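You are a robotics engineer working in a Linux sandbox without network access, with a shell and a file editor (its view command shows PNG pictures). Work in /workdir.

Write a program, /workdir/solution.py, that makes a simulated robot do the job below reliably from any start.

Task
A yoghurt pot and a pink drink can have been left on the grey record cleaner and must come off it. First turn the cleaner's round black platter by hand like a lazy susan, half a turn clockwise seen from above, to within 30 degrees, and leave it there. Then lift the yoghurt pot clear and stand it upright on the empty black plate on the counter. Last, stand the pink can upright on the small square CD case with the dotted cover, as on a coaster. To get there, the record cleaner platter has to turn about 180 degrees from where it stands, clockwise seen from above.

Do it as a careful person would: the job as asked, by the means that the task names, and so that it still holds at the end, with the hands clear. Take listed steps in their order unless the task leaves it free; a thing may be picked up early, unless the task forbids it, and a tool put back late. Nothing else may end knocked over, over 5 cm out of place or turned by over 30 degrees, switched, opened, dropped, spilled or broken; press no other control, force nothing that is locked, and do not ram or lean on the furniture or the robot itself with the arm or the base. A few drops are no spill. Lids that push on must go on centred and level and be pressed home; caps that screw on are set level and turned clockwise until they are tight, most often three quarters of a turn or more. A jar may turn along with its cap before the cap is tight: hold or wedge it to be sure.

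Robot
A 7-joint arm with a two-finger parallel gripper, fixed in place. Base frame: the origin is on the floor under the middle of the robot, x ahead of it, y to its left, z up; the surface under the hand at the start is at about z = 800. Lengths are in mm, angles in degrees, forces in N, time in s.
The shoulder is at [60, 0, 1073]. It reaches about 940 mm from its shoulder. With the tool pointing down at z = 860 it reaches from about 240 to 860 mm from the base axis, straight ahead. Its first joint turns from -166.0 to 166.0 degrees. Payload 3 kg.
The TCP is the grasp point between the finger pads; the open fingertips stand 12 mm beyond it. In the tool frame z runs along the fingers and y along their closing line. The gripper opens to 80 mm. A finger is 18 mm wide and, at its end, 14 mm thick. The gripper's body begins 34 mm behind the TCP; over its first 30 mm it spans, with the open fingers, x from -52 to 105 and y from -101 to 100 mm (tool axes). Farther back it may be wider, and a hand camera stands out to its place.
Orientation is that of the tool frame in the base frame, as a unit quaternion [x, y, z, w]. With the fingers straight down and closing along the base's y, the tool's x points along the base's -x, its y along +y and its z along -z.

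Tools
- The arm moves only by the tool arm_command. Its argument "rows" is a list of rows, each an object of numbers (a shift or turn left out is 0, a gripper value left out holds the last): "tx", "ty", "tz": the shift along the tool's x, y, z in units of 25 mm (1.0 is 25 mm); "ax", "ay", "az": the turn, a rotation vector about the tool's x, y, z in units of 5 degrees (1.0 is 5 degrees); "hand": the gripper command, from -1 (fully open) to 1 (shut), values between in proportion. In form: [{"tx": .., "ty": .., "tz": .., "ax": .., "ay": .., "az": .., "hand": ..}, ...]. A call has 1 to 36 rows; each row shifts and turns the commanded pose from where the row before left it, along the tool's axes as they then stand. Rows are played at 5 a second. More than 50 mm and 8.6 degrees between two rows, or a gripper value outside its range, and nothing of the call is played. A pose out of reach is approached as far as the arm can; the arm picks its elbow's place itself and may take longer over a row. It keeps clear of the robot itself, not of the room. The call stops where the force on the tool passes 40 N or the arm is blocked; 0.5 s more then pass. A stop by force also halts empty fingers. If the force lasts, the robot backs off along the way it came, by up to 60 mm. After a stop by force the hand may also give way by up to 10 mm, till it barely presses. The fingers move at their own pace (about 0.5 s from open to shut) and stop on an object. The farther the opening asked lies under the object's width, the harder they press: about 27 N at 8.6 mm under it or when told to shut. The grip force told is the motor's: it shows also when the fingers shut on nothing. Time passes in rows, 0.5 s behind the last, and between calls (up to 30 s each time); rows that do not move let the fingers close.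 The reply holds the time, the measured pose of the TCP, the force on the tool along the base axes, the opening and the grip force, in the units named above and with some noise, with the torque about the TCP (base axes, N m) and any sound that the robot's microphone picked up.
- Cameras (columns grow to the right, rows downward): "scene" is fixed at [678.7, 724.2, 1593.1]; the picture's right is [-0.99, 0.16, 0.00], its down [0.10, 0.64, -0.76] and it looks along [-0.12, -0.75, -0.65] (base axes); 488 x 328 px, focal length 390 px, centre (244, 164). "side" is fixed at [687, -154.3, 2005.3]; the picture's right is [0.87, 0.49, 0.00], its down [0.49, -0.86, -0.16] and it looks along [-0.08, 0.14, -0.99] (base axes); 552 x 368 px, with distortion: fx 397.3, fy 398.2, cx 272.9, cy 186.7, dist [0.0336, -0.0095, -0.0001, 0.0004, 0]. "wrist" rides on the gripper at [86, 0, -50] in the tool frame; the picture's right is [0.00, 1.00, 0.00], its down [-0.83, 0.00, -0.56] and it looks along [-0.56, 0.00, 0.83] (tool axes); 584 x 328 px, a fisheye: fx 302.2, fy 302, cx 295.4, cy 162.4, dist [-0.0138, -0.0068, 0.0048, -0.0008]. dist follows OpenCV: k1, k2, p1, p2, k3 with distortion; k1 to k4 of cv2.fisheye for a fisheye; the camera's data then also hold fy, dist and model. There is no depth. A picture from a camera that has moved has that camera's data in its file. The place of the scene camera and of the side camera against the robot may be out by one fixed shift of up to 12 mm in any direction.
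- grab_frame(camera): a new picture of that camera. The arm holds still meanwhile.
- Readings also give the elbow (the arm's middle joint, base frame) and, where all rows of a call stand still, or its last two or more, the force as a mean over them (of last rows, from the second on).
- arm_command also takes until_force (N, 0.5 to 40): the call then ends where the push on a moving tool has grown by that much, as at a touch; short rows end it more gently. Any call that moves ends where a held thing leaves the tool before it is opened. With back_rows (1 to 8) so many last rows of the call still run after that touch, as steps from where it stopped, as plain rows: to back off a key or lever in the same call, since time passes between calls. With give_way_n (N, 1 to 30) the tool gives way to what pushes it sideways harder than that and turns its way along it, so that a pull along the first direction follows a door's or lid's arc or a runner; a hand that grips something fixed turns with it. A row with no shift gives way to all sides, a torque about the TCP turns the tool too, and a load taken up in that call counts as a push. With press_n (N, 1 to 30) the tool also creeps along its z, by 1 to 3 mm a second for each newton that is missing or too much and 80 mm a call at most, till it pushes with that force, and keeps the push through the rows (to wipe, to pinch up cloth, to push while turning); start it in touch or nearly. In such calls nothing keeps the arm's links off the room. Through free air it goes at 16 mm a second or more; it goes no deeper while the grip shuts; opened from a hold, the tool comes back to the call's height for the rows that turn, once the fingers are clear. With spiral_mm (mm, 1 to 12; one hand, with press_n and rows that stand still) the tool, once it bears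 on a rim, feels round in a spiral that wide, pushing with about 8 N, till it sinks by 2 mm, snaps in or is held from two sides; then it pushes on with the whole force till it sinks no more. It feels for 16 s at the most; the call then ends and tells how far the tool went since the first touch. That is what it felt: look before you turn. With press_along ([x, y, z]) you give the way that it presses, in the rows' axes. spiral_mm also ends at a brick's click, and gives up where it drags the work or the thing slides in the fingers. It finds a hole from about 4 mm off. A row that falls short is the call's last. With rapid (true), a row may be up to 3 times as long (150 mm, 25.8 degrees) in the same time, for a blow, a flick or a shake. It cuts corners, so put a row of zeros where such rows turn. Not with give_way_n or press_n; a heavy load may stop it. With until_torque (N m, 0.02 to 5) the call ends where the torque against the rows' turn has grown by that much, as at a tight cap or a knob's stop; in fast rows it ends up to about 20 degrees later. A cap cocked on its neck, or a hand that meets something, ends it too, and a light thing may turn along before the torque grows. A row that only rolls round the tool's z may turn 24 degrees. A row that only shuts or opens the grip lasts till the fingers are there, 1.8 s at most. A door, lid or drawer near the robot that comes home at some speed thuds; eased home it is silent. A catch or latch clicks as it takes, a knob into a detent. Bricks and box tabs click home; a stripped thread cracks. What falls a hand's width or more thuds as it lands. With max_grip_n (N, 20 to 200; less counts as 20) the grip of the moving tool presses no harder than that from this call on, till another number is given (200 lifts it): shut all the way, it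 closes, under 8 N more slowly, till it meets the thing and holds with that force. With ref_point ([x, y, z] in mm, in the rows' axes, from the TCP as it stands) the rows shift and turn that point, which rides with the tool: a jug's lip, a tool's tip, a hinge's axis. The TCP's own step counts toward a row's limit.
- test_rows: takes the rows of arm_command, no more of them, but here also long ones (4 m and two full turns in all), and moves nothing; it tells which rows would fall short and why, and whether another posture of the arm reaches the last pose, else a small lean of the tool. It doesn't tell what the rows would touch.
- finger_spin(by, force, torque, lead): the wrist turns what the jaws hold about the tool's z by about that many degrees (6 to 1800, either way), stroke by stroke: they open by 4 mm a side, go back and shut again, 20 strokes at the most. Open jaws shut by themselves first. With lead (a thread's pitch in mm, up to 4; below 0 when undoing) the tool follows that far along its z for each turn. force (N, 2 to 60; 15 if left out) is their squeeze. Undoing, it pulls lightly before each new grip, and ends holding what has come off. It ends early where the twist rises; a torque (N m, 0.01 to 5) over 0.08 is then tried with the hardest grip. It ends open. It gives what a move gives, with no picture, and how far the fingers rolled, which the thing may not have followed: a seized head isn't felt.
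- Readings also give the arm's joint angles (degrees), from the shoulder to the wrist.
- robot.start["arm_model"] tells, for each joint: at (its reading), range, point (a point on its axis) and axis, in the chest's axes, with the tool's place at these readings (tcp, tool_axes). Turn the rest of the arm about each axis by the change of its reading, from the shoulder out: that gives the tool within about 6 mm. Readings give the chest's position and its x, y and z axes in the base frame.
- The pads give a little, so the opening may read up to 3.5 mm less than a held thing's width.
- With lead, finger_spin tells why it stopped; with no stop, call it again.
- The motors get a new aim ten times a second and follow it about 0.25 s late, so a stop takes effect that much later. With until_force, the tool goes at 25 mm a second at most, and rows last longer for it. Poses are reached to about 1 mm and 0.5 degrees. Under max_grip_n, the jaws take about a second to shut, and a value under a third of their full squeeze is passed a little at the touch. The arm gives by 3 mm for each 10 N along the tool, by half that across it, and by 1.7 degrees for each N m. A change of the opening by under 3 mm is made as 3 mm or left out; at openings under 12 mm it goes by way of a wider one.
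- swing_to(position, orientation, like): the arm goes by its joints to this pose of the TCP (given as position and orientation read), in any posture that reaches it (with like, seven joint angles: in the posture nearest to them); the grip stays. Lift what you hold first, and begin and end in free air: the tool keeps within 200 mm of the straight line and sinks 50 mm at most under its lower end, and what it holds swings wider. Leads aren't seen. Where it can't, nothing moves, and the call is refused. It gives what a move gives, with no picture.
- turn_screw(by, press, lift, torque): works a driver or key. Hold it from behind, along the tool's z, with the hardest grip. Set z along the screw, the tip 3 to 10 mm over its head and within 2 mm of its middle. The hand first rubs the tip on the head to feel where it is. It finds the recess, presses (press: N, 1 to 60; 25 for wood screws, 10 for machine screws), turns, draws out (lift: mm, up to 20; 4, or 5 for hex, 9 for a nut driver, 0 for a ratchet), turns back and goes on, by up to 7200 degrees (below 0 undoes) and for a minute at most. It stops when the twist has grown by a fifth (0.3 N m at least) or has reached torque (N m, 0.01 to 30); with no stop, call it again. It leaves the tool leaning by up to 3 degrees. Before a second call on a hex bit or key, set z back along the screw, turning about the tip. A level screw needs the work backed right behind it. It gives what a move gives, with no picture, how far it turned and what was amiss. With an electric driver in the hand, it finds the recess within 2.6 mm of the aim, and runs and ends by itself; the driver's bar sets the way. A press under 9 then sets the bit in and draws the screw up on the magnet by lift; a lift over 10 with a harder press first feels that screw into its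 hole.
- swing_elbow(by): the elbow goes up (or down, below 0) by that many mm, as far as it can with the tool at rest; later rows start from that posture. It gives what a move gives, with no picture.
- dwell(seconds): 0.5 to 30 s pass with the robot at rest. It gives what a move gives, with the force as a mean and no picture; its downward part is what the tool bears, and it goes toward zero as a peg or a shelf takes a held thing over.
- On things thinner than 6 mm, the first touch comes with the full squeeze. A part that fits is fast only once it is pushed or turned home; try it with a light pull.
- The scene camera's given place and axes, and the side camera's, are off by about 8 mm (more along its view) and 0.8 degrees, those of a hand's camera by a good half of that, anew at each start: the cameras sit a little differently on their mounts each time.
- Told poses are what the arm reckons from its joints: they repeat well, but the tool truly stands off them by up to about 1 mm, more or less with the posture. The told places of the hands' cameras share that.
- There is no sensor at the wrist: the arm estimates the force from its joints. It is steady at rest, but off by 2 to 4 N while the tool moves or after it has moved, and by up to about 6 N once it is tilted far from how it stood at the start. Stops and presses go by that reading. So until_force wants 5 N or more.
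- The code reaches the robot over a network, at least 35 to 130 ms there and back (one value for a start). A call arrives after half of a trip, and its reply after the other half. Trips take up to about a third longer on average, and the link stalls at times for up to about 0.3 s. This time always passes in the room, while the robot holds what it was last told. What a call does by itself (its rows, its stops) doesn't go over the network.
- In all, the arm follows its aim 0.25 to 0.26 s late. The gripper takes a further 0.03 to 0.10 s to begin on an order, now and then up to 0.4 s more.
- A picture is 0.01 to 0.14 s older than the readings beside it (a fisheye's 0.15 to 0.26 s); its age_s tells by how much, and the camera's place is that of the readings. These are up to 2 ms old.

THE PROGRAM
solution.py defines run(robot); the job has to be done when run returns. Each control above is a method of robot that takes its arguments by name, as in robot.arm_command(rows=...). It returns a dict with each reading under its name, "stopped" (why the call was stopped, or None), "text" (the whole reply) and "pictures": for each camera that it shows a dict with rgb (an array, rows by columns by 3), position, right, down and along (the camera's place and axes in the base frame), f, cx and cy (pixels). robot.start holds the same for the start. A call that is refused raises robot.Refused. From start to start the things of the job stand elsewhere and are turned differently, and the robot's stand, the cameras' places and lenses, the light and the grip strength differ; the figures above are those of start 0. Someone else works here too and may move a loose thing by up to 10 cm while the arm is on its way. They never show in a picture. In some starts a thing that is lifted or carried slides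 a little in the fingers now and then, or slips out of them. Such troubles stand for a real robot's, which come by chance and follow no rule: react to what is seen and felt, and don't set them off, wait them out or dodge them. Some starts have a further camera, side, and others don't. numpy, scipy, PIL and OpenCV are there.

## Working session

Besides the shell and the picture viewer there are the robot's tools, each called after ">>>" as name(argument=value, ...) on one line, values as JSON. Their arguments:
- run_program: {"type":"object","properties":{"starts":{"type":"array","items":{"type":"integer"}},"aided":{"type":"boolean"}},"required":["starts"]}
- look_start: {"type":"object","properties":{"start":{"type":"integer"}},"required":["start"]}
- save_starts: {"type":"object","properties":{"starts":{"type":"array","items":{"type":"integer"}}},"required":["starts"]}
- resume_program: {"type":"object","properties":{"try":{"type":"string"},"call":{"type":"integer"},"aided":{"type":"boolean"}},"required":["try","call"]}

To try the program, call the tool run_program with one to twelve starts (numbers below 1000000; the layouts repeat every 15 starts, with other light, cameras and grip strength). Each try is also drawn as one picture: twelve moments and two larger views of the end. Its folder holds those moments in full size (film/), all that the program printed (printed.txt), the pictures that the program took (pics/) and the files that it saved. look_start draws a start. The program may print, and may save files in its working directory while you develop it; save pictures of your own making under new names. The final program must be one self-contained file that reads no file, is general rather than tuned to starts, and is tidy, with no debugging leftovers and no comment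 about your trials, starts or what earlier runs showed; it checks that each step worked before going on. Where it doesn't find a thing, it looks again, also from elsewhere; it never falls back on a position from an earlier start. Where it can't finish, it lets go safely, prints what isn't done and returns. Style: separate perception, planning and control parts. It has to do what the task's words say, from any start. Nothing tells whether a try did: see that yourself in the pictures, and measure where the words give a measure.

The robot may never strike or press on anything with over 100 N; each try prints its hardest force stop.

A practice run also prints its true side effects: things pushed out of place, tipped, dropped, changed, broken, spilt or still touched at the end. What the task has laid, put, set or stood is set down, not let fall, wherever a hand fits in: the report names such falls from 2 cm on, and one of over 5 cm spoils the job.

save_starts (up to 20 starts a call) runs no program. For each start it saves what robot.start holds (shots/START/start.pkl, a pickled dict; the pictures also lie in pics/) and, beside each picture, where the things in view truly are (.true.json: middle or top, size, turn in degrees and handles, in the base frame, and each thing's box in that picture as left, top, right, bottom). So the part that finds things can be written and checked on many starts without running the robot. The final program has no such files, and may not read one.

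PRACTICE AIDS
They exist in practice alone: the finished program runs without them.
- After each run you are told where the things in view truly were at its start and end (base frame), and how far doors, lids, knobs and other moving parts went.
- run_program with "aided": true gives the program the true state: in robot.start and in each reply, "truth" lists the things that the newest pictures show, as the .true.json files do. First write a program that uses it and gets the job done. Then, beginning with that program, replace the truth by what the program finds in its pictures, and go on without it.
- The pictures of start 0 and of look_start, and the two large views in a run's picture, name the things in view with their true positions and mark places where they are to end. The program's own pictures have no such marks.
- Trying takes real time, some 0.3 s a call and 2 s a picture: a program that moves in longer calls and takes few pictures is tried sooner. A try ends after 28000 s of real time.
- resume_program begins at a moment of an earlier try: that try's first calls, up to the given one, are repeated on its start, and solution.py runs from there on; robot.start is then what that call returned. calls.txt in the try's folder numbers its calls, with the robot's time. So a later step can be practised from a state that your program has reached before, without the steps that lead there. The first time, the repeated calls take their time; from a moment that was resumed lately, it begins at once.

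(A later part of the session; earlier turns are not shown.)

>>> run_program(starts=[404,405,408,409], aided=true)

```text
start 404: the program ran to its end; ended at 150 s after 65 calls; force stops 0; side effects: yoghurt cup was dragged, not carried; picture: runs/028_start404/film.png
truly, at the start (base frame, mm): record cleaner platter middle [338.0, 748.0, 924.0], turned to -0.0 degrees (shut 0.0, open 360.0); yoghurt pot middle [403.0, 768.0, 966.0], turned -68.0 degrees; side plate middle [187.0, 363.0, 810.0], turned -142.0 degrees; drink can middle [326.0, 689.0, 989.0], turned -42.0 degrees; compact disc case middle [805.0, 225.0, 805.0], turned -141.0 degrees; disc polisher crank middle [500.0, 266.0, 850.0], turned to 0.0 degrees (shut 0.0, open 360.0); record cleaner power button middle [389.0, 460.0, 913.0], slid to -0.0 (shut 0.0, open 2.0); disc polisher lid middle [586.0, 360.0, 842.0], turned to -0.0 degrees (shut 0.0, open 105.0); disc polisher middle [552.0, 325.0, 820.0], turned -45.0 degrees; record cleaner turn button middle [361.0, 488.0, 913.0], slid to -0.0 (shut 0.0, open 2.0)
truly, at the end (base frame, mm): record cleaner platter middle [338.0, 748.0, 924.0], turned to 259.9 degrees (shut 0.0, open 360.0); yoghurt pot middle [307.0, 809.0, 966.0], turned 32.0 degrees; side plate middle [187.0, 363.0, 810.0], turned -142.0 degrees; drink can middle [808.0, 225.0, 868.0], turned 9.0 degrees; compact disc case middle [805.0, 225.0, 805.0], turned -141.0 degrees; disc polisher lid middle [586.0, 360.0, 842.0], turned to -0.0 degrees (shut 0.0, open 105.0); disc polisher crank middle [500.0, 266.0, 850.0], turned to 0.0 degrees (shut 0.0, open 360.0); disc polisher middle [552.0, 325.0, 820.0], turned -45.0 degrees; disc middle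 [580.0, 42.0, 801.0], turned 29.0 degrees
truly, parts that move: record cleaner platter turns from 0 (shut) to 360 (open) degrees: -0 at the start, -5.3 to 260 on the way, 259.9 at the end; disc polisher crank turns from 0 (shut) to 360 (open) degrees: 0 at the start, 0 to 0 on the way, 0 at the end; record cleaner power button slides from 0 (shut) to 2 (open) mm: -0 at the start, -0 to -0 on the way, -0 at the end; disc polisher lid turns from 0 (shut) to 105 (open) degrees: -0 at the start, -0 to -0 on the way, -0 at the end; record cleaner turn button slides from 0 (shut) to 2 (open) mm: -0 at the start, -0 to -0 on the way, -0 at the end; record cleaner vacuum button slides from 0 (shut) to 2 (open) mm: -0 at the start, -0 to -0 on the way, -0 at the end; record cleaner fluid button slides from 0 (shut) to 2 (open) mm: -0 at the start, -0 to -0 on the way, -0 at the end; record cleaner velvet lips slides from 0 (shut) to 4 (open) mm: -0 at the start, -0 to -0 on the way, -0 at the end
Setback: the arm was stopped (stopped in row 10: the held thing left the tool; the commanded pose is now the measured one).
Setback: the arm was stopped (stopped in row 6: the held thing left the tool; the commanded pose is now the measured one).
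Setback: the pink can is not where it was.
Done; the platter has turned by 180 degrees.

start 405: the program ran to its end; ended at 197 s after 45 calls; force stops 0; side effects: soda can on the floor; picture: runs/028_start405/film.png
truly, at the start (base frame, mm): record cleaner platter middle [768.0, 290.0, 924.0], turned to -0.0 degrees (shut 0.0, open 360.0); yoghurt pot middle [795.0, 314.0, 966.0], turned 90.0 degrees; side plate middle [418.0, 166.0, 810.0], turned -175.0 degrees; drink can middle [682.0, 283.0, 989.0], turned 21.0 degrees; compact disc case middle [614.0, -391.0, 805.0], turned -122.0 degrees; disc polisher crank middle [542.0, -165.0, 850.0], turned to 0.0 degrees (shut 0.0, open 360.0); record cleaner power button middle [600.0, 50.0, 913.0], slid to -0.0 (shut 0.0, open 2.0); record cleaner turn button middle [600.0, 90.0, 913.0], slid to -0.0 (shut 0.0, open 2.0); record cleaner fluid button middle [600.0, 130.0, 913.0], slid to -0.0 (shut 0.0, open 2.0); disc polisher middle [620.0, -160.0, 820.0], turned -90.0 degrees
truly, at the end (base frame, mm): record cleaner platter middle [768.0, 290.0, 924.0], turned to 0.6 degrees (shut 0.0, open 360.0); yoghurt pot middle [795.0, 314.0, 966.0], turned 89.0 degrees; side plate middle [418.0, 166.0, 810.0], turned -175.0 degrees; drink can middle [323.0, -536.0, 57.0], turned -76.0 degrees; compact disc case middle [614.0, -391.0, 805.0], turned -122.0 degrees; reel recorder power button middle [-290.0, -450.0, 923.0], slid to -0.0 (shut 0.0, open 2.0); reel recorder speed knob middle [-340.0, -452.0, 930.0], turned to 0.0 degrees (shut 0.0, open 60.0)
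truly, parts that move: record cleaner platter turns from 0 (shut) to 360 (open) degrees: -0 at the start, -0 to 0.7 on the way, 0.6 at the end; disc polisher crank turns from 0 (shut) to 360 (open) degrees: 0 at the start, 0 to 0 on the way, 0 at the end; record cleaner power button slides from 0 (shut) to 2 (open) mm: -0 at the start, -0 to -0 on the way, -0 at the end; record cleaner turn button slides from 0 (shut) to 2 (open) mm: -0 at the start, -0 to -0 on the way, -0 at the end; record cleaner fluid button slides from 0 (shut) to 2 (open) mm: -0 at the start, -0 to -0 on the way, -0 at the end; record cleaner vacuum button slides from 0 (shut) to 2 (open) mm: -0 at the start, -0 to -0 on the way, -0 at the end; record cleaner suction arm turns from 0 (shut) to 50 (open) degrees: 0 at the start, 0 to 0 on the way, 0 at the end; record cleaner velvet lips slides from 0 (shut) to 4 (open) mm: -0 at the start, -0 to -0 on the way, -0 at the end
Setback: practice drop.
Setback: the pink can was not found.
Not done: stand the pink can on the CD case.

start 408: the program ran to its end; ended at 182 s after 69 calls; force stops 0; side effects: none; picture: runs/028_start408/film.png
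truly, at the start (base frame, mm): record cleaner platter middle [374.0, 783.0, 924.0], turned to 0.0 degrees (shut 0.0, open 360.0); yoghurt pot middle [398.0, 855.0, 966.0], turned 168.0 degrees; side plate middle [312.0, 391.0, 810.0], turned -132.0 degrees; drink can middle [286.0, 800.0, 989.0], turned 121.0 degrees; compact disc case middle [742.0, 170.0, 805.0], turned -62.0 degrees
truly, at the end (base frame, mm): record cleaner platter middle [374.0, 783.0, 924.0], turned to 0.1 degrees (shut 0.0, open 360.0); yoghurt pot middle [398.0, 855.0, 966.0], turned 167.0 degrees; side plate middle [312.0, 391.0, 810.0], turned -132.0 degrees; drink can middle [741.0, 169.0, 868.0], turned 92.0 degrees; compact disc case middle [743.0, 170.0, 805.0], turned -62.0 degrees; disc middle [611.0, 75.0, 801.0], turned 30.0 degrees; disc polisher crank middle [536.0, 302.0, 850.0], turned to 0.0 degrees (shut 0.0, open 360.0); disc polisher lid middle [621.0, 395.0, 842.0], turned to -0.0 degrees (shut 0.0, open 105.0); disc polisher middle [587.0, 360.0, 820.0], turned -45.0 degrees
truly, parts that move: record cleaner platter turns from 0 (shut) to 360 (open) degrees: 0 at the start, 0 to 0.2 on the way, 0.1 at the end; record cleaner vacuum button slides from 0 (shut) to 2 (open) mm: -0 at the start, -0 to -0 on the way, -0 at the end; record cleaner fluid button slides from 0 (shut) to 2 (open) mm: -0 at the start, -0 to -0 on the way, -0 at the end; record cleaner turn button slides from 0 (shut) to 2 (open) mm: -0 at the start, -0 to -0 on the way, -0 at the end; record cleaner power button slides from 0 (shut) to 2 (open) mm: -0 at the start, -0 to -0 on the way, -0 at the end; record cleaner suction arm turns from 0 (shut) to 50 (open) degrees: 0 at the start,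 0 to 0 on the way, 0 at the end; record cleaner velvet lips slides from 0 (shut) to 4 (open) mm: -0 at the start, -0 to -0 on the way, -0 at the end; disc polisher lid turns from 0 (shut) to 105 (open) degrees: -0 at the start, -0 to -0 on the way, -0 at the end
Setback: practice drop.
Done; the platter has turned by 180 degrees.

start 409: the program ran to its end; ended at 110 s after 49 calls; force stops 0; side effects: soda can tipped; picture: runs/028_start409/film.png
truly, at the start (base frame, mm): record cleaner platter middle [338.0, 677.0, 924.0], turned to -0.0 degrees (shut 0.0, open 360.0); yoghurt pot middle [347.0, 777.0, 966.0], turned 123.0 degrees; side plate middle [175.0, 333.0, 810.0], turned 114.0 degrees; drink can middle [265.0, 634.0, 989.0], turned -162.0 degrees; compact disc case middle [902.0, 258.0, 805.0], turned 148.0 degrees; record cleaner vacuum button middle [304.0, 474.0, 913.0], slid to -0.0 (shut 0.0, open 2.0); record cleaner fluid button middle [332.0, 445.0, 913.0], slid to -0.0 (shut 0.0, open 2.0); record cleaner turn button middle [361.0, 417.0, 913.0], slid to -0.0 (shut 0.0, open 2.0); record cleaner power button middle [389.0, 389.0, 913.0], slid to -0.0 (shut 0.0, open 2.0); record cleaner velvet lips middle [471.0, 492.0, 935.0], slid to -0.0 (shut 0.0, open 4.0); record cleaner suction arm middle [516.0, 537.0, 948.0], turned to 0.0 degrees (shut 0.0, open 50.0); record cleaner middle [361.0, 629.0, 867.0], turned -45.0 degrees
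truly, at the end (base frame, mm): record cleaner platter middle [338.0, 677.0, 924.0], turned to -0.8 degrees (shut 0.0, open 360.0); yoghurt pot middle [346.0, 777.0, 966.0], turned 123.0 degrees; side plate middle [175.0, 333.0, 810.0], turned 114.0 degrees; drink can middle [772.0, 191.0, 833.0], turned 69.0 degrees; compact disc case middle [902.0, 258.0, 805.0], turned 148.0 degrees; disc polisher lid middle [586.0, 289.0, 842.0], turned to -0.0 degrees (shut 0.0, open 105.0); disc polisher crank middle [500.0, 196.0, 850.0], turned to 0.0 degrees (shut 0.0, open 360.0); disc polisher middle [552.0, 255.0, 820.0], turned -45.0 degrees; disc middle [580.0, -28.0, 801.0], turned 29.0 degrees
truly, parts that move: record cleaner platter turns from 0 (shut) to 360 (open) degrees: -0 at the start, -0.8 to -0 on the way, -0.8 at the end; record cleaner vacuum button slides from 0 (shut) to 2 (open) mm: -0 at the start, -0 to -0 on the way, -0 at the end; record cleaner fluid button slides from 0 (shut) to 2 (open) mm: -0 at the start, -0 to -0 on the way, -0 at the end; record cleaner turn button slides from 0 (shut) to 2 (open) mm: -0 at the start, -0 to -0 on the way, -0 at the end; record cleaner power button slides from 0 (shut) to 2 (open) mm: -0 at the start, -0 to -0 on the way, -0 at the end; record cleaner velvet lips slides from 0 (shut) to 4 (open) mm: -0 at the start, -0 to -0 on the way, -0 at the end; record cleaner suction arm turns from 0 (shut) to 50 (open) degrees: 0 at the start, 0 to 0 on the way, 0 at the end; disc polisher lid turns from 0 (shut) to 105 (open) degrees: -0 at the start, -0 to -0 on the way, -0 at the end
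Setback: practice drop.
Setback: the pink can can't be reached.
Setback: the pink can can't be reached.
Setback: the pink can can't be reached.
Setback: the pink can can't be reached.
Setback: the pink can can't be reached.
Setback: the pink can can't be reached.
Setback: the pink can can't be reached.
Setback: the pink can can't be reached.
Setback: the pink can can't be reached.
Setback: the pink can could not be stood on the CD case.
Not done: stand the pink can on the CD case.
```

```bash
cd /workdir && grep -v "sight_" runs/028_start404/trace.txt | sed -n '20,100p' | cut -c1-200; echo; grep -v "sight_can\|sight_pot\|sight_case\|sight_lying_can -\?0" runs/028_start408/trace.txt | sed -n '/## tip/,$p' | cut -c1-170
```

```text
19 arm 2  t 48.0 [310.8, 650.4, 1067.7] F [0.8, 1.3, 0.5] w 80.0 gf 0.0 q [52, 15, 14, 119, -23, 2, -162]  
20 arm 12 {'until_force': 8.0} t 51.0 [324.8, 686.2, 1028.3] F [0.0, 1.7, -0.5] w 80.0 gf 0.1 q [59, 24, 8, 111, -28, 0, -156]  
21 arm 4 {'max_grip_n': 45.0} t 52.6 [325.3, 686.7, 1028.7] F [-0.6, 1.8, -0.9] w 65.7 gf 26.4 q [58, 24, 8, 111, -28, 0, -157]  
22 arm 7  t 55.2 [325.2, 687.0, 1054.1] F [0.4, 2.0, 2.7] w 58.9 gf 25.1 q [55, 22, 12, 110, -26, 4, -159]  
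  ## tip at [761. 204. 800.] heading 197
23 arm 36  t 58.2 [364.6, 670.3, 1145.4] F [-0.1, 2.0, -1.0] w 0.0 gf 19.7 q [48, 15, 19, 105, -12, 18, -160] stopped in row 10: the held thing left the tool 
  >> Setback: the arm was stopped (stopped in row 10: the held thing left the tool; the commanded pose is now the measured one).
24 arm 4 {'max_grip_n': 20.0} t 60.0 [364.5, 670.3, 1145.2] F [-0.1, 1.6, -1.0] w 80.0 gf 0.1 q [48, 15, 19, 105, -12, 18, -160]  
25 arm 8  t 62.2 [347.8, 632.6, 1203.1] F [0.5, 0.8, -1.1] w 80.0 gf 0.1 q [43, 7, 24, 103, -5, 36, -177]  
26 look wrist
      TRUE platter -4.2
      TRUE yoghurt pot [403.0, 768.0, 966.0] -> [402.0, 773.0, 966.0] tilt 0
      TRUE drink can [326.0, 689.0, 989.0] -> [323.0, 688.0, 989.0] tilt 0
27 arm 19  t 71.2 [393.7, 616.9, 1201.4] F [-0.9, 0.6, 0.3] w 80.0 gf 0.0 q [58, 31, 13, 57, -20, 93, -88]  
28 look wrist
29 arm 20  t 76.8 [305.6, 651.4, 1137.0] F [0.2, 1.1, -1.3] w 80.0 gf 0.0 q [41, 9, 28, 116, -16, 11, -168]  
30 look wrist
31 arm 6  t 78.8 [307.0, 649.6, 1066.2] F [-0.1, 1.1, -0.1] w 80.0 gf 0.1 q [51, 14, 16, 120, -24, 1, -161]  
32 look wrist
33 arm 5  t 80.6 [307.9, 649.7, 1067.7] F [-0.6, 1.5, 0.5] w 80.0 gf 0.0 q [52, 14, 15, 120, -25, 1, -160]  
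34 arm 12 {'until_force': 8.0} t 83.6 [322.1, 684.9, 1027.7] F [-1.4, -0.4, 0.6] w 80.0 gf 0.0 q [57, 24, 9, 111, -29, 0, -156]  
35 arm 4 {'max_grip_n': 45.0} t 85.2 [322.1, 685.0, 1027.8] F [-1.1, -0.7, 0.2] w 65.7 gf 26.0 q [57, 24, 9, 111, -29, 0, -156]  
36 arm 7  t 87.3 [321.2, 684.9, 1052.8] F [0.5, 0.0, -4.8] w 65.7 gf 25.8 q [54, 22, 13, 111, -27, 4, -158]  
37 arm 30  t 88.9 [322.5, 684.7, 1120.8] F [0.0, 1.8, -1.4] w 11.5 gf 0.0 q [46, 17, 23, 109, -21, 12, -165] stopped in row 6: the held thing left the tool 
  >> Setback: the arm was stopped (stopped in row 6: the held thing left the tool; the commanded pose is now the measured one).
38 arm 4 {'max_grip_n': 20.0} t 90.8 [322.4, 684.6, 1120.6] F [0.0, 0.6, -1.8] w 80.0 gf 0.1 q [46, 17, 23, 109, -21, 12, -165]  
39 arm 9  t 93.3 [308.1, 646.3, 1202.8] F [-0.5, 0.8, -1.3] w 80.0 gf 0.0 q [39, 7, 31, 104, -6, 36, -176]  
40 look wrist
      TRUE platter -5.1
      TRUE drink can [323.0, 688.0, 989.0] -> [326.0, 687.0, 989.0] tilt 0
41 arm 8  t 96.3 [309.6, 648.1, 1137.6] F [-0.8, 0.9, -0.7] w 80.0 gf 0.0 q [40, 9, 28, 117, -14, 11, -169]  
42 look wrist
43 arm 6  t 98.3 [310.7, 648.8, 1066.8] F [0.5, 0.4, 0.3] w 80.0 gf 0.0 q [48, 15, 18, 119, -29, 2, -157]  
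44 look wrist
      TRUE platter 114.2
      TRUE yoghurt pot [401.0, 773.0, 966.0] -> [330.0, 681.0, 966.0] tilt 0
      TRUE drink can [326.0, 687.0, 989.0] -> [312.0, 805.0, 989.0] tilt 0
  >> Setback: the pink can is not where it was.
45 arm 11  t 101.6 [276.9, 747.3, 1202.9] F [0.2, 1.1, -0.1] w 80.0 gf 0.0 q [50, 25, 30, 80, -18, 44, -171]  
46 look wrist
      TRUE platter 260.0
      TRUE yoghurt pot [330.0, 681.0, 966.0] -> [307.0, 809.0, 966.0] tilt 0
      TRUE drink can [312.0, 805.0, 989.0] -> [392.0, 716.0, 989.0] tilt 0
47 arm 19  t 110.8 [298.1, 659.4, 1201.6] F [-0.3, 1.7, 0.4] w 80.0 gf 0.1 q [66, 31, 14, 56, -21, 94, -87]  
48 look wrist
49 arm 18  t 116.1 [374.0, 679.8, 1136.5] F [-1.0, 1.9, 0.0] w 80.0 gf 0.1 q [42, 18, 24, 104, -19, 14, -166]  
50 look wrist
51 arm 6  t 118.0 [373.6, 678.2, 1067.2] F [0.7, 1.4, 0.4] w 80.0 gf 0.0 q [47, 23, 17, 108, -27, 6, -159]  
52 look wrist
53 arm 2  t 119.2 [373.6, 678.1, 1067.5] F [0.9, 1.9, 0.4] w 80.0 gf 0.1 q [48, 23, 16, 108, -28, 6, -159]  
54 arm 12 {'until_force': 8.0} t 122.2 [390.4, 713.6, 1027.7] F [-0.7, 0.2, 0.4] w 80.0 gf 0.1 q [52, 32, 12, 98, -30, 6, -156]  
55 arm 4 {'max_grip_n': 45.0} t 123.9 [390.2, 713.5, 1028.3] F [-2.7, 2.3, 0.6] w 65.1 gf 26.0 q [51, 32, 13, 98, -30, 6, -156]  
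56 arm 7  t 125.9 [390.9, 713.5, 1052.8] F [-0.4, 1.0, -4.0] w 65.4 gf 25.8 q [51, 30, 14, 98, -27, 8, -159]  
57 arm 30  t 132.8 [709.7, 193.5, 1035.7] F [-0.2, -0.1, -2.8] w 65.1 gf 26.0 q [13, 14, 2, 125, -10, -4, -172]  
58 look wrist
      TRUE drink can [392.0, 716.0, 989.0] -> [712.0, 193.0, 997.0] tilt 1
59 arm 12  t 136.3 [805.1, 224.8, 931.7] F [-0.8, -0.1, -3.2] w 65.1 gf 25.9 q [15, 40, 0, 101, -12, -6, -169]  
60 arm 16 {'until_force': 6.0} t 140.0 [804.8, 224.9, 906.6] F [0.0, 1.6, -0.8] w 65.1 gf 25.9 q [17, 43, -2, 101, -13, -9, -168] stopped in row 15: TOUCH 
61 arm 4 {'max_grip_n': 20.0} t 141.6 [804.7, 225.0, 906.6] F [-0.3, 1.6, 1.1] w 80.0 gf 0.1 q [17, 43, -2, 101, -13, -9, -168]  
62 arm 8  t 143.8 [766.9, 213.0, 945.5] F [-0.3, 0.3, 0.0] w 80.0 gf 0.0 q [17, 33, -3, 112, -14, -10, -167]  
63 arm 12  t 146.9 [766.1, 212.5, 1081.1] F [-1.0, -0.3, -0.7] w 80.0 gf 0.0 q [6, 20, 12, 104, -8, 23, -174]  
64 look wrist
      TRUE drink can [712.0, 193.0, 997.0] -> [808.0, 225.0, 868.0] tilt 0
65 arm 8  t 149.5 [765.4, 212.5, 1149.9] F [0.6, 1.0, 0.0] w 80.0 gf 0.0 q [4, 16, 14, 99, -6, 32, -176]  
  >> Done; the platter has turned by 180 degrees.

  ## tip at [680. 166. 800.] heading 202
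25 arm 36  t 68.3 [677.9, 219.5, 1110.0] F [-1.3, 0.8, -2.9] w 65.2 gf 21.0 q [50, 15, -34, 98, 11, 62, -27]  
26 arm 10  t 70.9 [679.9, 166.3, 1049.7] F [-0.9, -0.1, -4.1] w 65.2 gf 21.2 q [47, 18, -35, 104, 13, 58, -15]  
27 arm 8  t 73.0 [680.3, 166.1, 920.7] F [0.5, -0.4, -4.0] w 65.2 gf 20.9 q [44, 28, -32, 110, 22, 43, -21]  
28 arm 23 {'until_force': 6.0} t 76.2 [680.2, 165.7, 898.8] F [0.0, 0.4, -1.8] w 65.2 gf 20.9 q [43, 30, -30, 110, 23, 41, -22] stopped in row 13: TOUCH 
29 arm 4 {'max_grip_n': 20.0} t 77.8 [680.2, 165.7, 898.9] F [0.2, 0.5, -0.2] w 79.9 gf 0.0 q [43, 30, -30, 110, 23, 41, -22]  
30 arm 6  t 79.6 [679.1, 165.9, 978.6] F [0.3, 1.9, -1.3] w 79.9 gf 0.1 q [45, 22, -33, 108, 17, 49, -17]  
  >> Setback: practice drop.
31 arm 10  t 82.2 [568.9, 135.3, 1059.4] F [0.8, 1.1, -0.3] w 79.9 gf 0.1 q [51, -4, -36, 124, -3, 59, 2]  
32 look wrist
      TRUE drink can [286.0, 800.0, 989.0] -> [635.0, 103.0, 834.0] tilt 90
    sight_lying_can 1.28 [630.0, 102.0, 810.0] 203 err [-4.6, -0.6]
    sight_lying_can 1.36 [633.0, 102.0, 805.0] 203 err [-2.5, -1.1]
33 arm 15  t 91.2 [642.4, 202.6, 1079.4] F [-2.7, -0.3, 1.5] w 79.9 gf 0.0 q [49, 20, -39, 95, 24, 79, 49]  
34 look wrist
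    sight_lying_can 1.46 [635.0, 106.0, 810.0] 203 err [0.4, 2.5]
35 arm 36  t 103.7 [577.4, 84.1, 961.1] F [0.5, 0.0, -0.2] w 79.9 gf 0.0 q [-83, 23, 84, 145, -52, 11, -149]  
36 arm 5  t 105.2 [574.0, 79.3, 955.9] F [-1.0, -1.5, 0.7] w 79.9 gf 0.1 q [-83, 22, 81, 145, -58, 8, -155]  
37 look wrist
    sight_lying_can 1.35 [637.0, 102.0, 800.0] 203 err [1.9, -1.1]
38 arm 6  t 107.3 [575.6, 75.9, 885.9] F [0.3, -0.7, 2.1] w 79.9 gf 0.0 q [-45, 22, 39, 137, -91, -3, -123]  
39 arm 11 {'until_force': 8.0} t 110.0 [600.8, 86.1, 838.2] F [-2.1, -1.0, 1.2] w 79.9 gf 0.0 q [-42, 34, 38, 128, -106, 3, -111]  
40 arm 4 {'max_grip_n': 45.0} t 111.6 [600.9, 85.7, 838.1] F [-2.0, -0.9, 1.7] w 65.2 gf 20.9 q [-42, 34, 38, 128, -106, 3, -111]  
41 arm 7  t 113.6 [600.7, 85.2, 862.3] F [-0.8, -1.1, -2.9] w 65.2 gf 21.0 q [-41, 29, 37, 131, -94, 0, -121]  
42 arm 34  t 121.2 [746.3, 167.2, 1036.8] F [-0.7, 0.2, -0.5] w 65.2 gf 21.4 q [-41, 60, 65, 79, 8, 72, -97]  
43 arm 11  t 124.0 [745.1, 167.2, 929.9] F [-2.0, 0.4, -2.3] w 65.2 gf 20.5 q [-39, 67, 60, 80, 6, 66, -103]  
44 arm 16 {'until_force': 6.0} t 127.4 [746.3, 166.9, 908.8] F [-3.0, 0.4, -0.8] w 65.2 gf 20.6 q [-38, 69, 59, 80, 6, 66, -104] stopped in row 14: TOUCH 
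45 arm 5 {'until_force': 6.0} t 128.6 [745.5, 166.9, 908.8] F [-1.8, -0.3, 0.8] w 65.2 gf 20.9 q [-38, 69, 59, 80, 5, 66, -105] stopped in row 3: TOUCH 
46 arm 4 {'max_grip_n': 20.0} t 130.1 [745.5, 167.0, 908.8] F [-1.1, 0.7, 3.9] w 79.9 gf 0.0 q [-38, 69, 59, 80, 5, 66, -105]  
47 arm 8  t 132.3 [757.6, 120.7, 936.1] F [-1.9, 0.5, 2.1] w 79.9 gf 0.0 q [-40, 68, 59, 74, 5, 73, -105]  
48 swi 0 {'by': 200.0} t 134.0 [757.3, 121.1, 936.6] F [-2.3, -1.0, 0.8] w 79.9 gf 0.0 q [-16, 51, 18, 72, 43, 82, -122]  
49 arm 20  t 138.7 [757.5, 118.2, 1079.2] F [0.9, 0.2, 0.9] w 79.9 gf 0.0 q [13, 29, 0, 77, -15, 74, -87]  
50 look wrist
      TRUE drink can [635.0, 103.0, 834.0] -> [733.0, 218.0, 868.0] tilt 0
51 arm 19  t 148.4 [703.6, 159.2, 1080.8] F [-0.3, -1.1, 0.8] w 79.9 gf 0.1 q [-2, 8, 16, 121, -6, 18, -176]  
52 look wrist
53 arm 8  t 151.6 [693.6, 204.1, 1014.6] F [-1.7, -1.0, -0.8] w 79.9 gf 0.0 q [15, 15, -1, 127, -23, -8, -159]  
54 look wrist
55 arm 6  t 153.5 [692.8, 204.1, 945.3] F [-1.2, -0.1, 0.6] w 79.9 gf 0.1 q [27, 24, -14, 127, -21, -17, -158]  
56 look wrist
57 arm 5  t 155.2 [696.5, 203.7, 944.4] F [-1.4, -0.2, 0.4] w 79.9 gf 0.1 q [25, 25, -12, 126, -22, -17, -158]  
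58 arm 11 {'until_force': 8.0} t 157.9 [733.7, 215.8, 906.1] F [-0.8, -2.0, 0.7] w 79.9 gf 0.1 q [23, 34, -10, 117, -22, -17, -157]  
59 arm 4 {'max_grip_n': 45.0} t 159.5 [733.9, 215.7, 906.5] F [-4.3, 0.0, -0.6] w 65.5 gf 21.1 q [24, 34, -11, 117, -22, -17, -157]  
60 arm 7  t 161.4 [734.1, 215.5, 931.5] F [-1.0, -2.2, -3.2] w 65.5 gf 21.0 q [22, 31, -9, 117, -24, -14, -156]  
61 arm 17  t 165.6 [643.9, 144.2, 1036.4] F [-1.1, -0.5, -2.0] w 65.5 gf 20.8 q [8, 4, 2, 140, -22, -9, -161]  
62 look wrist
      TRUE drink can [733.0, 218.0, 868.0] -> [644.0, 145.0, 998.0] tilt 1
63 arm 12  t 168.9 [740.8, 168.9, 929.9] F [-0.2, -0.5, -1.5] w 65.5 gf 20.9 q [19, 30, -9, 119, -19, -15, -161]  
64 arm 15 {'until_force': 6.0} t 172.6 [740.6, 168.7, 906.4] F [-1.4, -1.4, -2.2] w 65.5 gf 21.1 q [20, 34, -10, 118, -18, -18, -160] stopped in row 15: TOUCH 
65 arm 4 {'max_grip_n': 20.0} t 174.1 [740.6, 168.8, 906.3] F [-1.6, -0.5, -0.7] w 79.9 gf 0.0 q [20, 34, -10, 118, -18, -18, -160]  
66 arm 8  t 176.3 [702.0, 159.5, 945.8] F [-0.4, 0.6, 1.1] w 79.9 gf 0.0 q [23, 24, -13, 128, -19, -18, -160]  
67 arm 12  t 179.3 [701.2, 158.4, 1080.8] F [-0.7, -1.1, -1.0] w 79.9 gf 0.0 q [-14, 8, 28, 122, -9, 18, -174]  
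68 look wrist
      TRUE drink can [644.0, 145.0, 998.0] -> [741.0, 169.0, 868.0] tilt 0
69 arm 8  t 181.8 [701.8, 158.5, 1149.9] F [-0.3, -1.8, 0.0] w 79.9 gf 0.0 q [-16, 3, 30, 116, -2, 27, -179]  
  >> Done; the platter has turned by 180 degrees.
```

View /workdir/runs/028_start408/film.png

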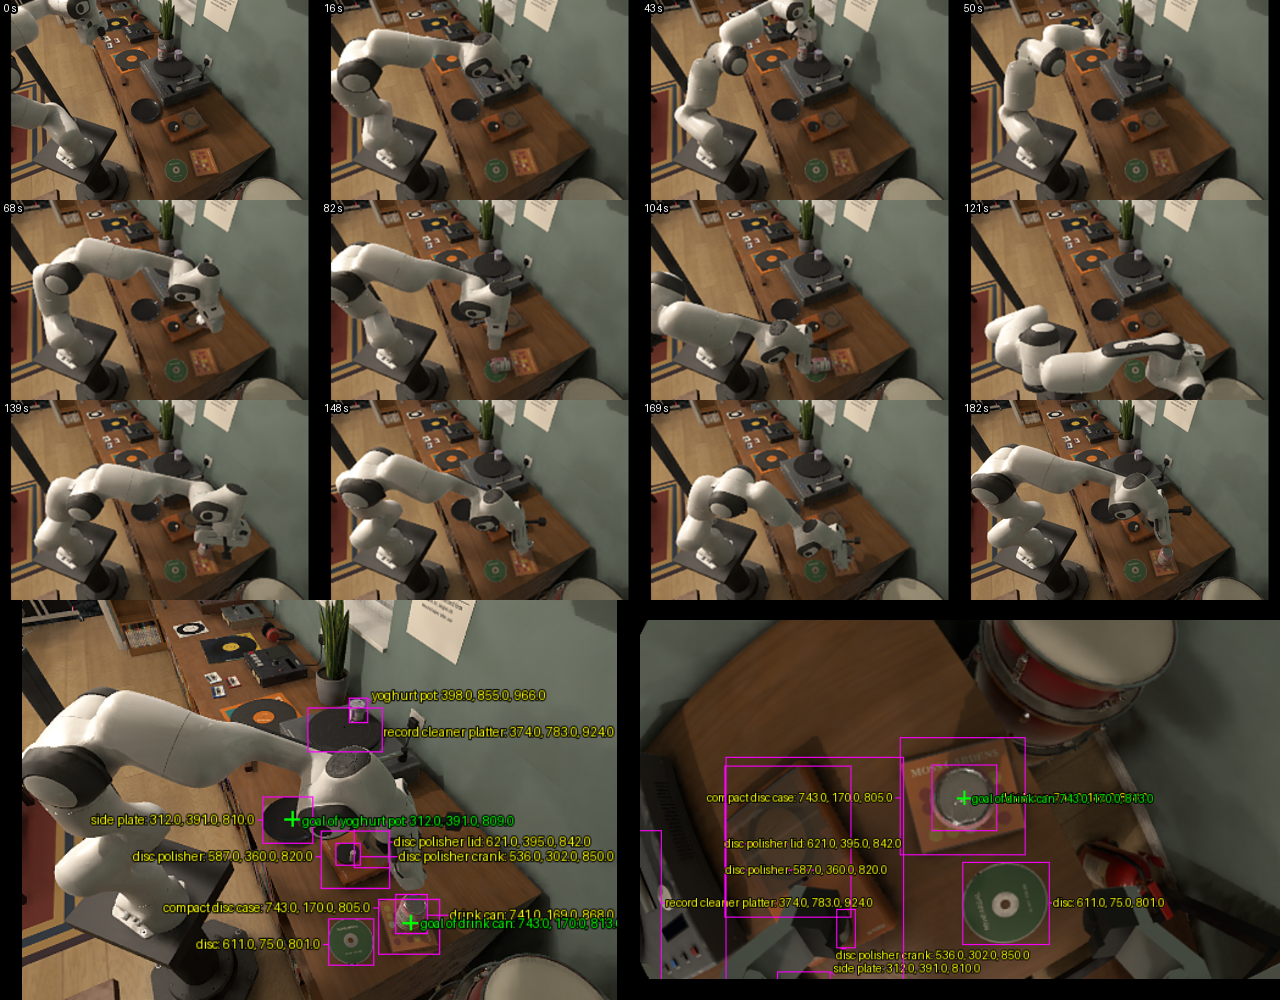

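```bash
cd /workdir && ls dev && wc -l dev/p*.py && cat dev/p0_head.py dev/p1_geom.py
```

```text
base0.py
cam.py
drop.py
e1.py
e2.py
e3.py
ev.py
harness.py
held.pkl
label.npy
layouts.pkl
mkprobe.sh
p0_head.py
p1_geom.py
p2_perc.py
p3_plan.py
p4_ctrl.py
p5_job.py
perturb.py
probe.py
short.txt
spin.py
t1.py
t10.py
t11.py
t12.py
t13.py
t14.py
t15.py
t16.py
t17.py
t18.py
t19.py
t2.py
t20.py
t21.py
t22.py
t23.py
t24.py
t25.py
t26.py
t27.py
t28.py
t29.py
t3.py
t30.py
t31.py
t32.py
t33.py
t34.py
t35.py
t36.py
t37.py
t4.py
t5.py
t6.py
t7.py
t8.py
t8b.py
t9.py
   14 dev/p0_head.py
  280 dev/p1_geom.py
  611 dev/p2_perc.py
  195 dev/p3_plan.py
  179 dev/p4_ctrl.py
  355 dev/p5_job.py
   21 dev/perturb.py
   15 dev/probe.py
 1670 total
"""Turn the record cleaner's platter half a turn, then clear the pot and the can off it.

Parts: what is known of the things, geometry, perception, planning, control, the job.
Lengths are in mm, angles in degrees, forces in N; places are in the robot's base frame.
"""
import itertools
from contextlib import contextmanager, suppress
from dataclasses import dataclass, replace

import cv2
import numpy as np
from scipy.optimize import least_squares
from scipy.spatial.transform import Rotation

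# ----------------------------------------------------------------------------------------------
# What is known of the things
# ----------------------------------------------------------------------------------------------

COUNTER_Z = 800.0
DECK_Z = COUNTER_Z + 110.0              # top of the cleaner's housing
PLATTER_Z = COUNTER_Z + 132.0
POLISHER_Z = COUNTER_Z + 45.0
PLATTER_RADIUS = 140.0
# The housing, from the platter's middle: x toward the wall, y to the left as seen from the front.
DECK_MIDDLE, DECK_HALF = (-18.0, -50.0), (185.0, 220.0)
PLATE_RADIUS, PLATE_RIM_Z, PLATE_WELL_Z = 99.0, COUNTER_Z + 20.0, COUNTER_Z + 6.0
CASE_HALF, CASE_Z = (71.0, 62.5), COUNTER_Z + 10.0


@dataclass(frozen=True)
class Item:
    """An upright round thing that is to be moved."""
    name: str
    radius: float
    height: float
    hold_depth: float       # how far under its top the pads take it
    hold_width: float       # its width there
    openings: tuple         # what the fingers are asked for, one after the other
    squeeze: tuple          # the force at which that stops, and the most that it may be given
    tips: tuple             # leans of the hand that it can be held with, the best first
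    goal: str
    play: float             # how far off its goal's middle it still stands wholly on it


POT = Item("yoghurt pot", radius=34.5, height=67.0, hold_depth=17.0, hold_width=62.0,
           openings=(58.5, 55.5, 52.5), squeeze=(10.0, 20.0), tips=(0, -8, -15, -22, 15, 30),
           goal="black plate", play=35.0)
CAN = Item("pink can", radius=33.0, height=115.0, hold_depth=21.0, hold_width=66.5,
           openings=(0.0,), squeeze=(18.0, 45.0), tips=(45, 50, 38, 30, 15, 0, -15),
           goal="CD case", play=30.0)


# ----------------------------------------------------------------------------------------------
# Geometry
# ----------------------------------------------------------------------------------------------

UP = np.array([0.0, 0.0, 1.0])


def toward(angle):
    """Level unit vector(s) at a compass angle."""
    angle = np.radians(angle)
    return np.stack([np.cos(angle), np.sin(angle), np.zeros_like(angle)], axis=-1)


def bearing(vector):
    return float(np.degrees(np.arctan2(vector[1], vector[0])))


def span(vector):
    """Length of a vector as seen from above."""
    return float(np.hypot(vector[0], vector[1]))


def wrap(angle, middle=0.0):
    """The same angle, within half a turn of middle."""
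    return (angle - middle + 180.0) % 360.0 - 180.0 + middle


def at_height(point, z):
    return np.array([point[0], point[1], z], float)


def yaw_matrix(angle):
    return np.column_stack([toward(angle), toward(angle + 90.0), UP])


def laid(yaw, swing=0.0):
    """The turn that lays a thing down, its top toward yaw and its x up but for a swing."""
    rolled = Rotation.from_euler("x", swing, degrees=True).as_matrix()
    return yaw_matrix(yaw) @ rolled @ np.column_stack([UP, [0, -1, 0], [1, 0, 0]])


@dataclass(frozen=True)
class Pose:
    """A pose of the TCP: the hand hangs with its camera toward heading and is then leant."""
    position: np.ndarray
    heading: float
    lean: np.ndarray        # level vector along which the fingers swing out; its length in degrees

    @classmethod
    def from_reading(cls, position, orientation):
        return cls.from_axes(position, Rotation.from_quat(orientation).as_matrix())

    @classmethod
    def from_axes(cls, position, axes):
        fingers = axes[:, 2]
        lean = toward(bearing(fingers)) * np.degrees(np.arctan2(span(fingers), -fingers[2]))
        return cls(np.array(position, float), bearing(cls.leaning(lean).T @ axes[:, 0]), lean)

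    @staticmethod
    def leaning(lean):
        return Rotation.from_rotvec([lean[1], -lean[0], 0.0], degrees=True).as_matrix()

    @property
    def axes(self):
        hanging = np.column_stack([toward(self.heading), toward(self.heading - 90.0), -UP])
        return self.leaning(self.lean) @ hanging

    def shifted(self, by):
        return replace(self, position=self.position + by)

    def with_height(self, z):
        return replace(self, position=at_height(self.position, z))

    def to_base(self, points):
        return self.position + np.asarray(points) @ self.axes.T


@dataclass(frozen=True)
class Prism:
    """An obstacle that stands up to its top's height: a rectangle grown by a radius."""
    top: np.ndarray
    radius: float = 0.0
    half: tuple = (0.0, 0.0)
    yaw: float = 0.0

    def distance(self, points):
        local = (points - self.top) @ yaw_matrix(self.yaw)
        over = np.abs(local[..., :2]) - self.half
        aside = np.hypot(*np.moveaxis(np.maximum(over, 0), -1, 0)) - self.radius
        aside += np.minimum(over.max(axis=-1), 0)
        above = local[..., 2]
        outside = np.hypot(np.maximum(aside, 0), np.maximum(above, 0))
        return outside + np.minimum(np.maximum(aside, above), 0)

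    def covers(self, point):
        return self.distance(at_height(point, self.top[2] - 1.0)) < 0


def box_points(x, y, z, spacing=15.0):
    """Points all over the faces of a box, given its ranges."""
    ticks = [np.linspace(a, b, int(np.ceil(abs(b - a) / spacing)) + 1) for a, b in (x, y, z)]
    grid = np.stack(np.meshgrid(*ticks), axis=-1).reshape(-1, 3)
    return grid[((grid == grid.min(axis=0)) | (grid == grid.max(axis=0))).any(axis=1)]


FINGERTIP = 12.0            # how far the fingertips stand beyond the TCP
PAD = 3.0                   # and the middle of the pads
OPEN_WIDTH = 80.0
CAMERA_AT, CAMERA_ALONG = np.array([86.0, 0.0, -50.0]), np.array([-0.56, 0.0, 0.83])
HAND_BODY = np.vstack([
    box_points((-23, 23), (-103, 103), (-70, -34)),
    box_points((-32, 32), (-103, 103), (-105, -70), spacing=22),
    box_points((-52, -24), (-22, 22), (-100, -42)),                 # box on the back of the hand
    box_points((70, 112), (-16, 16), (-85, -40)),                   # camera
    box_points((30, 75), (-8, 8), (-105, -70), spacing=22),         # its bracket
    box_points((-46, 46), (-46, 46), (-175, -105), spacing=24),     # wrist
])


def finger_points(width):
    """Points on the two fingers at this opening, in the tool frame: one array for each."""
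    finger = np.vstack([box_points((-9, 9), (0, 14), (-8, FINGERTIP)),
                        box_points((-11, 11), (3, 27), (-34, -20))]) + [0, width / 2, 0]
    return finger, finger * [1, -1, 1]


@dataclass(frozen=True)
class Cleaner:
    """Where the record cleaner stands."""
    pivot: np.ndarray       # middle of the platter's top
    yaw: float              # from its front toward the wall

    def point(self, x, y, z):
        return at_height(self.pivot + yaw_matrix(self.yaw) @ [x, y, 0.0], z)

    def housing(self):
        return Prism(self.point(*DECK_MIDDLE, DECK_Z), half=DECK_HALF, yaw=self.yaw)

    def platter(self):
        return Prism(self.pivot, PLATTER_RADIUS)

    def polisher(self):
        """The disc polisher that stands beside the cleaner."""
        return Prism(self.point(-148, -450, POLISHER_Z), half=(130, 85), yaw=self.yaw)

    def obstacles(self):
        """The cleaner, what stands beside it and the wall behind it."""
        return [
            self.housing(), self.platter(), self.polisher(),
            Prism(self.point(-226, -450, COUNTER_Z + 90), 38),                      # its crank
            Prism(self.point(-168, -180, DECK_Z + 7), 10, (0, 60), self.yaw),       # buttons
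            Prism(self.point(12, -225, DECK_Z + 52), 14, (102, 0), self.yaw),       # suction arm
            Prism(self.point(-38, -225, DECK_Z + 78), 9),                           # its handle
            Prism(self.point(140, 380, COUNTER_Z + 500), 95),                       # plant
            Prism(self.point(725, 0, 3000), half=(500, 2000), yaw=self.yaw),        # wall
        ]


def item_points(item, foot):
    """Points on the top and bottom rims of an upright item."""
    rim = foot + toward(np.arange(0.0, 360.0, 15.0)) * item.radius
    return np.vstack([rim, rim + UP * item.height])


def standing(item, foot):
    """An item that stands at foot, as an obstacle."""
    return Prism(foot + UP * item.height, item.radius)


def lying(item, under, yaw):
    """An item that lies with its middle over this point, as an obstacle."""
    return Prism(under + UP * 2 * item.radius, half=(item.height / 2, item.radius), yaw=yaw)


def clearance(points, obstacles):
    """Least distance from the points (last but one axis) to any of the obstacles."""
    return np.min([obstacle.distance(points).min(axis=-1) for obstacle in obstacles], axis=0)


class Reach:
    """The arm as seen from its shoulder: what it reaches, and natural paths between poses."""
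    STRETCH, FOLD = 719.0, 213.0        # shoulder to wrist, with the elbow straight and fully bent
    WRIST_BACK, WRIST_ASIDE = 207.0, 88.0
    ROLL_MIDDLE, ROLL_PLAY = -45.0, 150.0

    def __init__(self, shoulder):
        self.shoulder = np.array(shoulder, float)

    def bearing(self, point):
        return bearing(point - self.shoulder)

    def distance(self, point):
        return span(point - self.shoulder)

    def pose(self, direction, distance, z, roll=0.0, lean_out=0.0, lean_left=0.0):
        """A pose by polar coordinates; at roll 0 the camera is on the robot's side of the hand."""
        position = at_height(self.shoulder + toward(direction) * distance, z)
        lean = toward(direction) * lean_out + toward(direction + 90.0) * lean_left
        return Pose(position, direction + 180.0 - roll, lean)

    def polar(self, pose):
        direction = self.bearing(pose.position)
        roll = wrap(direction + 180.0 - pose.heading, self.ROLL_MIDDLE)
        return np.array([direction, self.distance(pose.position), pose.position[2], roll,
                         pose.lean @ toward(direction), pose.lean @ toward(direction + 90.0)])

    def between(self, start, end, shares):
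        """Poses at these shares of the way from start to end, all kept within reach."""
        first, last = self.polar(start), self.polar(end)
        return [self.drawn_in(self.pose(*(first + (last - first) * share))) for share in shares]

    def stretch(self, pose):
        """The distance from the shoulder to the wrist at this pose."""
        fingers = pose.axes[:, 2]
        out = pose.position - self.WRIST_BACK * fingers - self.shoulder
        along = out @ fingers
        return np.hypot(along, np.linalg.norm(out - along * fingers) - self.WRIST_ASIDE)

    def spare(self, pose):
        """How far the arm is from its limits at this pose; below 0 where it can't get there."""
        if abs(self.polar(pose)[3] - self.ROLL_MIDDLE) > self.ROLL_PLAY:
            return -np.inf
        stretch = self.stretch(pose)
        return min(self.STRETCH - stretch, stretch - self.FOLD)

    def drawn_in(self, pose, spare=5.0):
        """The pose, moved toward the shoulder or away from it as far as the arm needs."""
        outward = toward(self.bearing(pose.position))
        for _ in range(6):
            here = self.stretch(pose)
            wanted = np.clip(here, self.FOLD + spare, self.STRETCH - spare)
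            if abs(wanted - here) < 0.2:
                break
            pose = pose.shifted(outward * (wanted - here))
        return pose

    def tipped(self, point, roll, tip):
        """A hand at point with a level closing line; a tip above 0 lifts its camera's side."""
        heading = self.bearing(point) + 180.0 - roll
        return Pose(np.array(point, float), heading, toward(heading) * tip)
```

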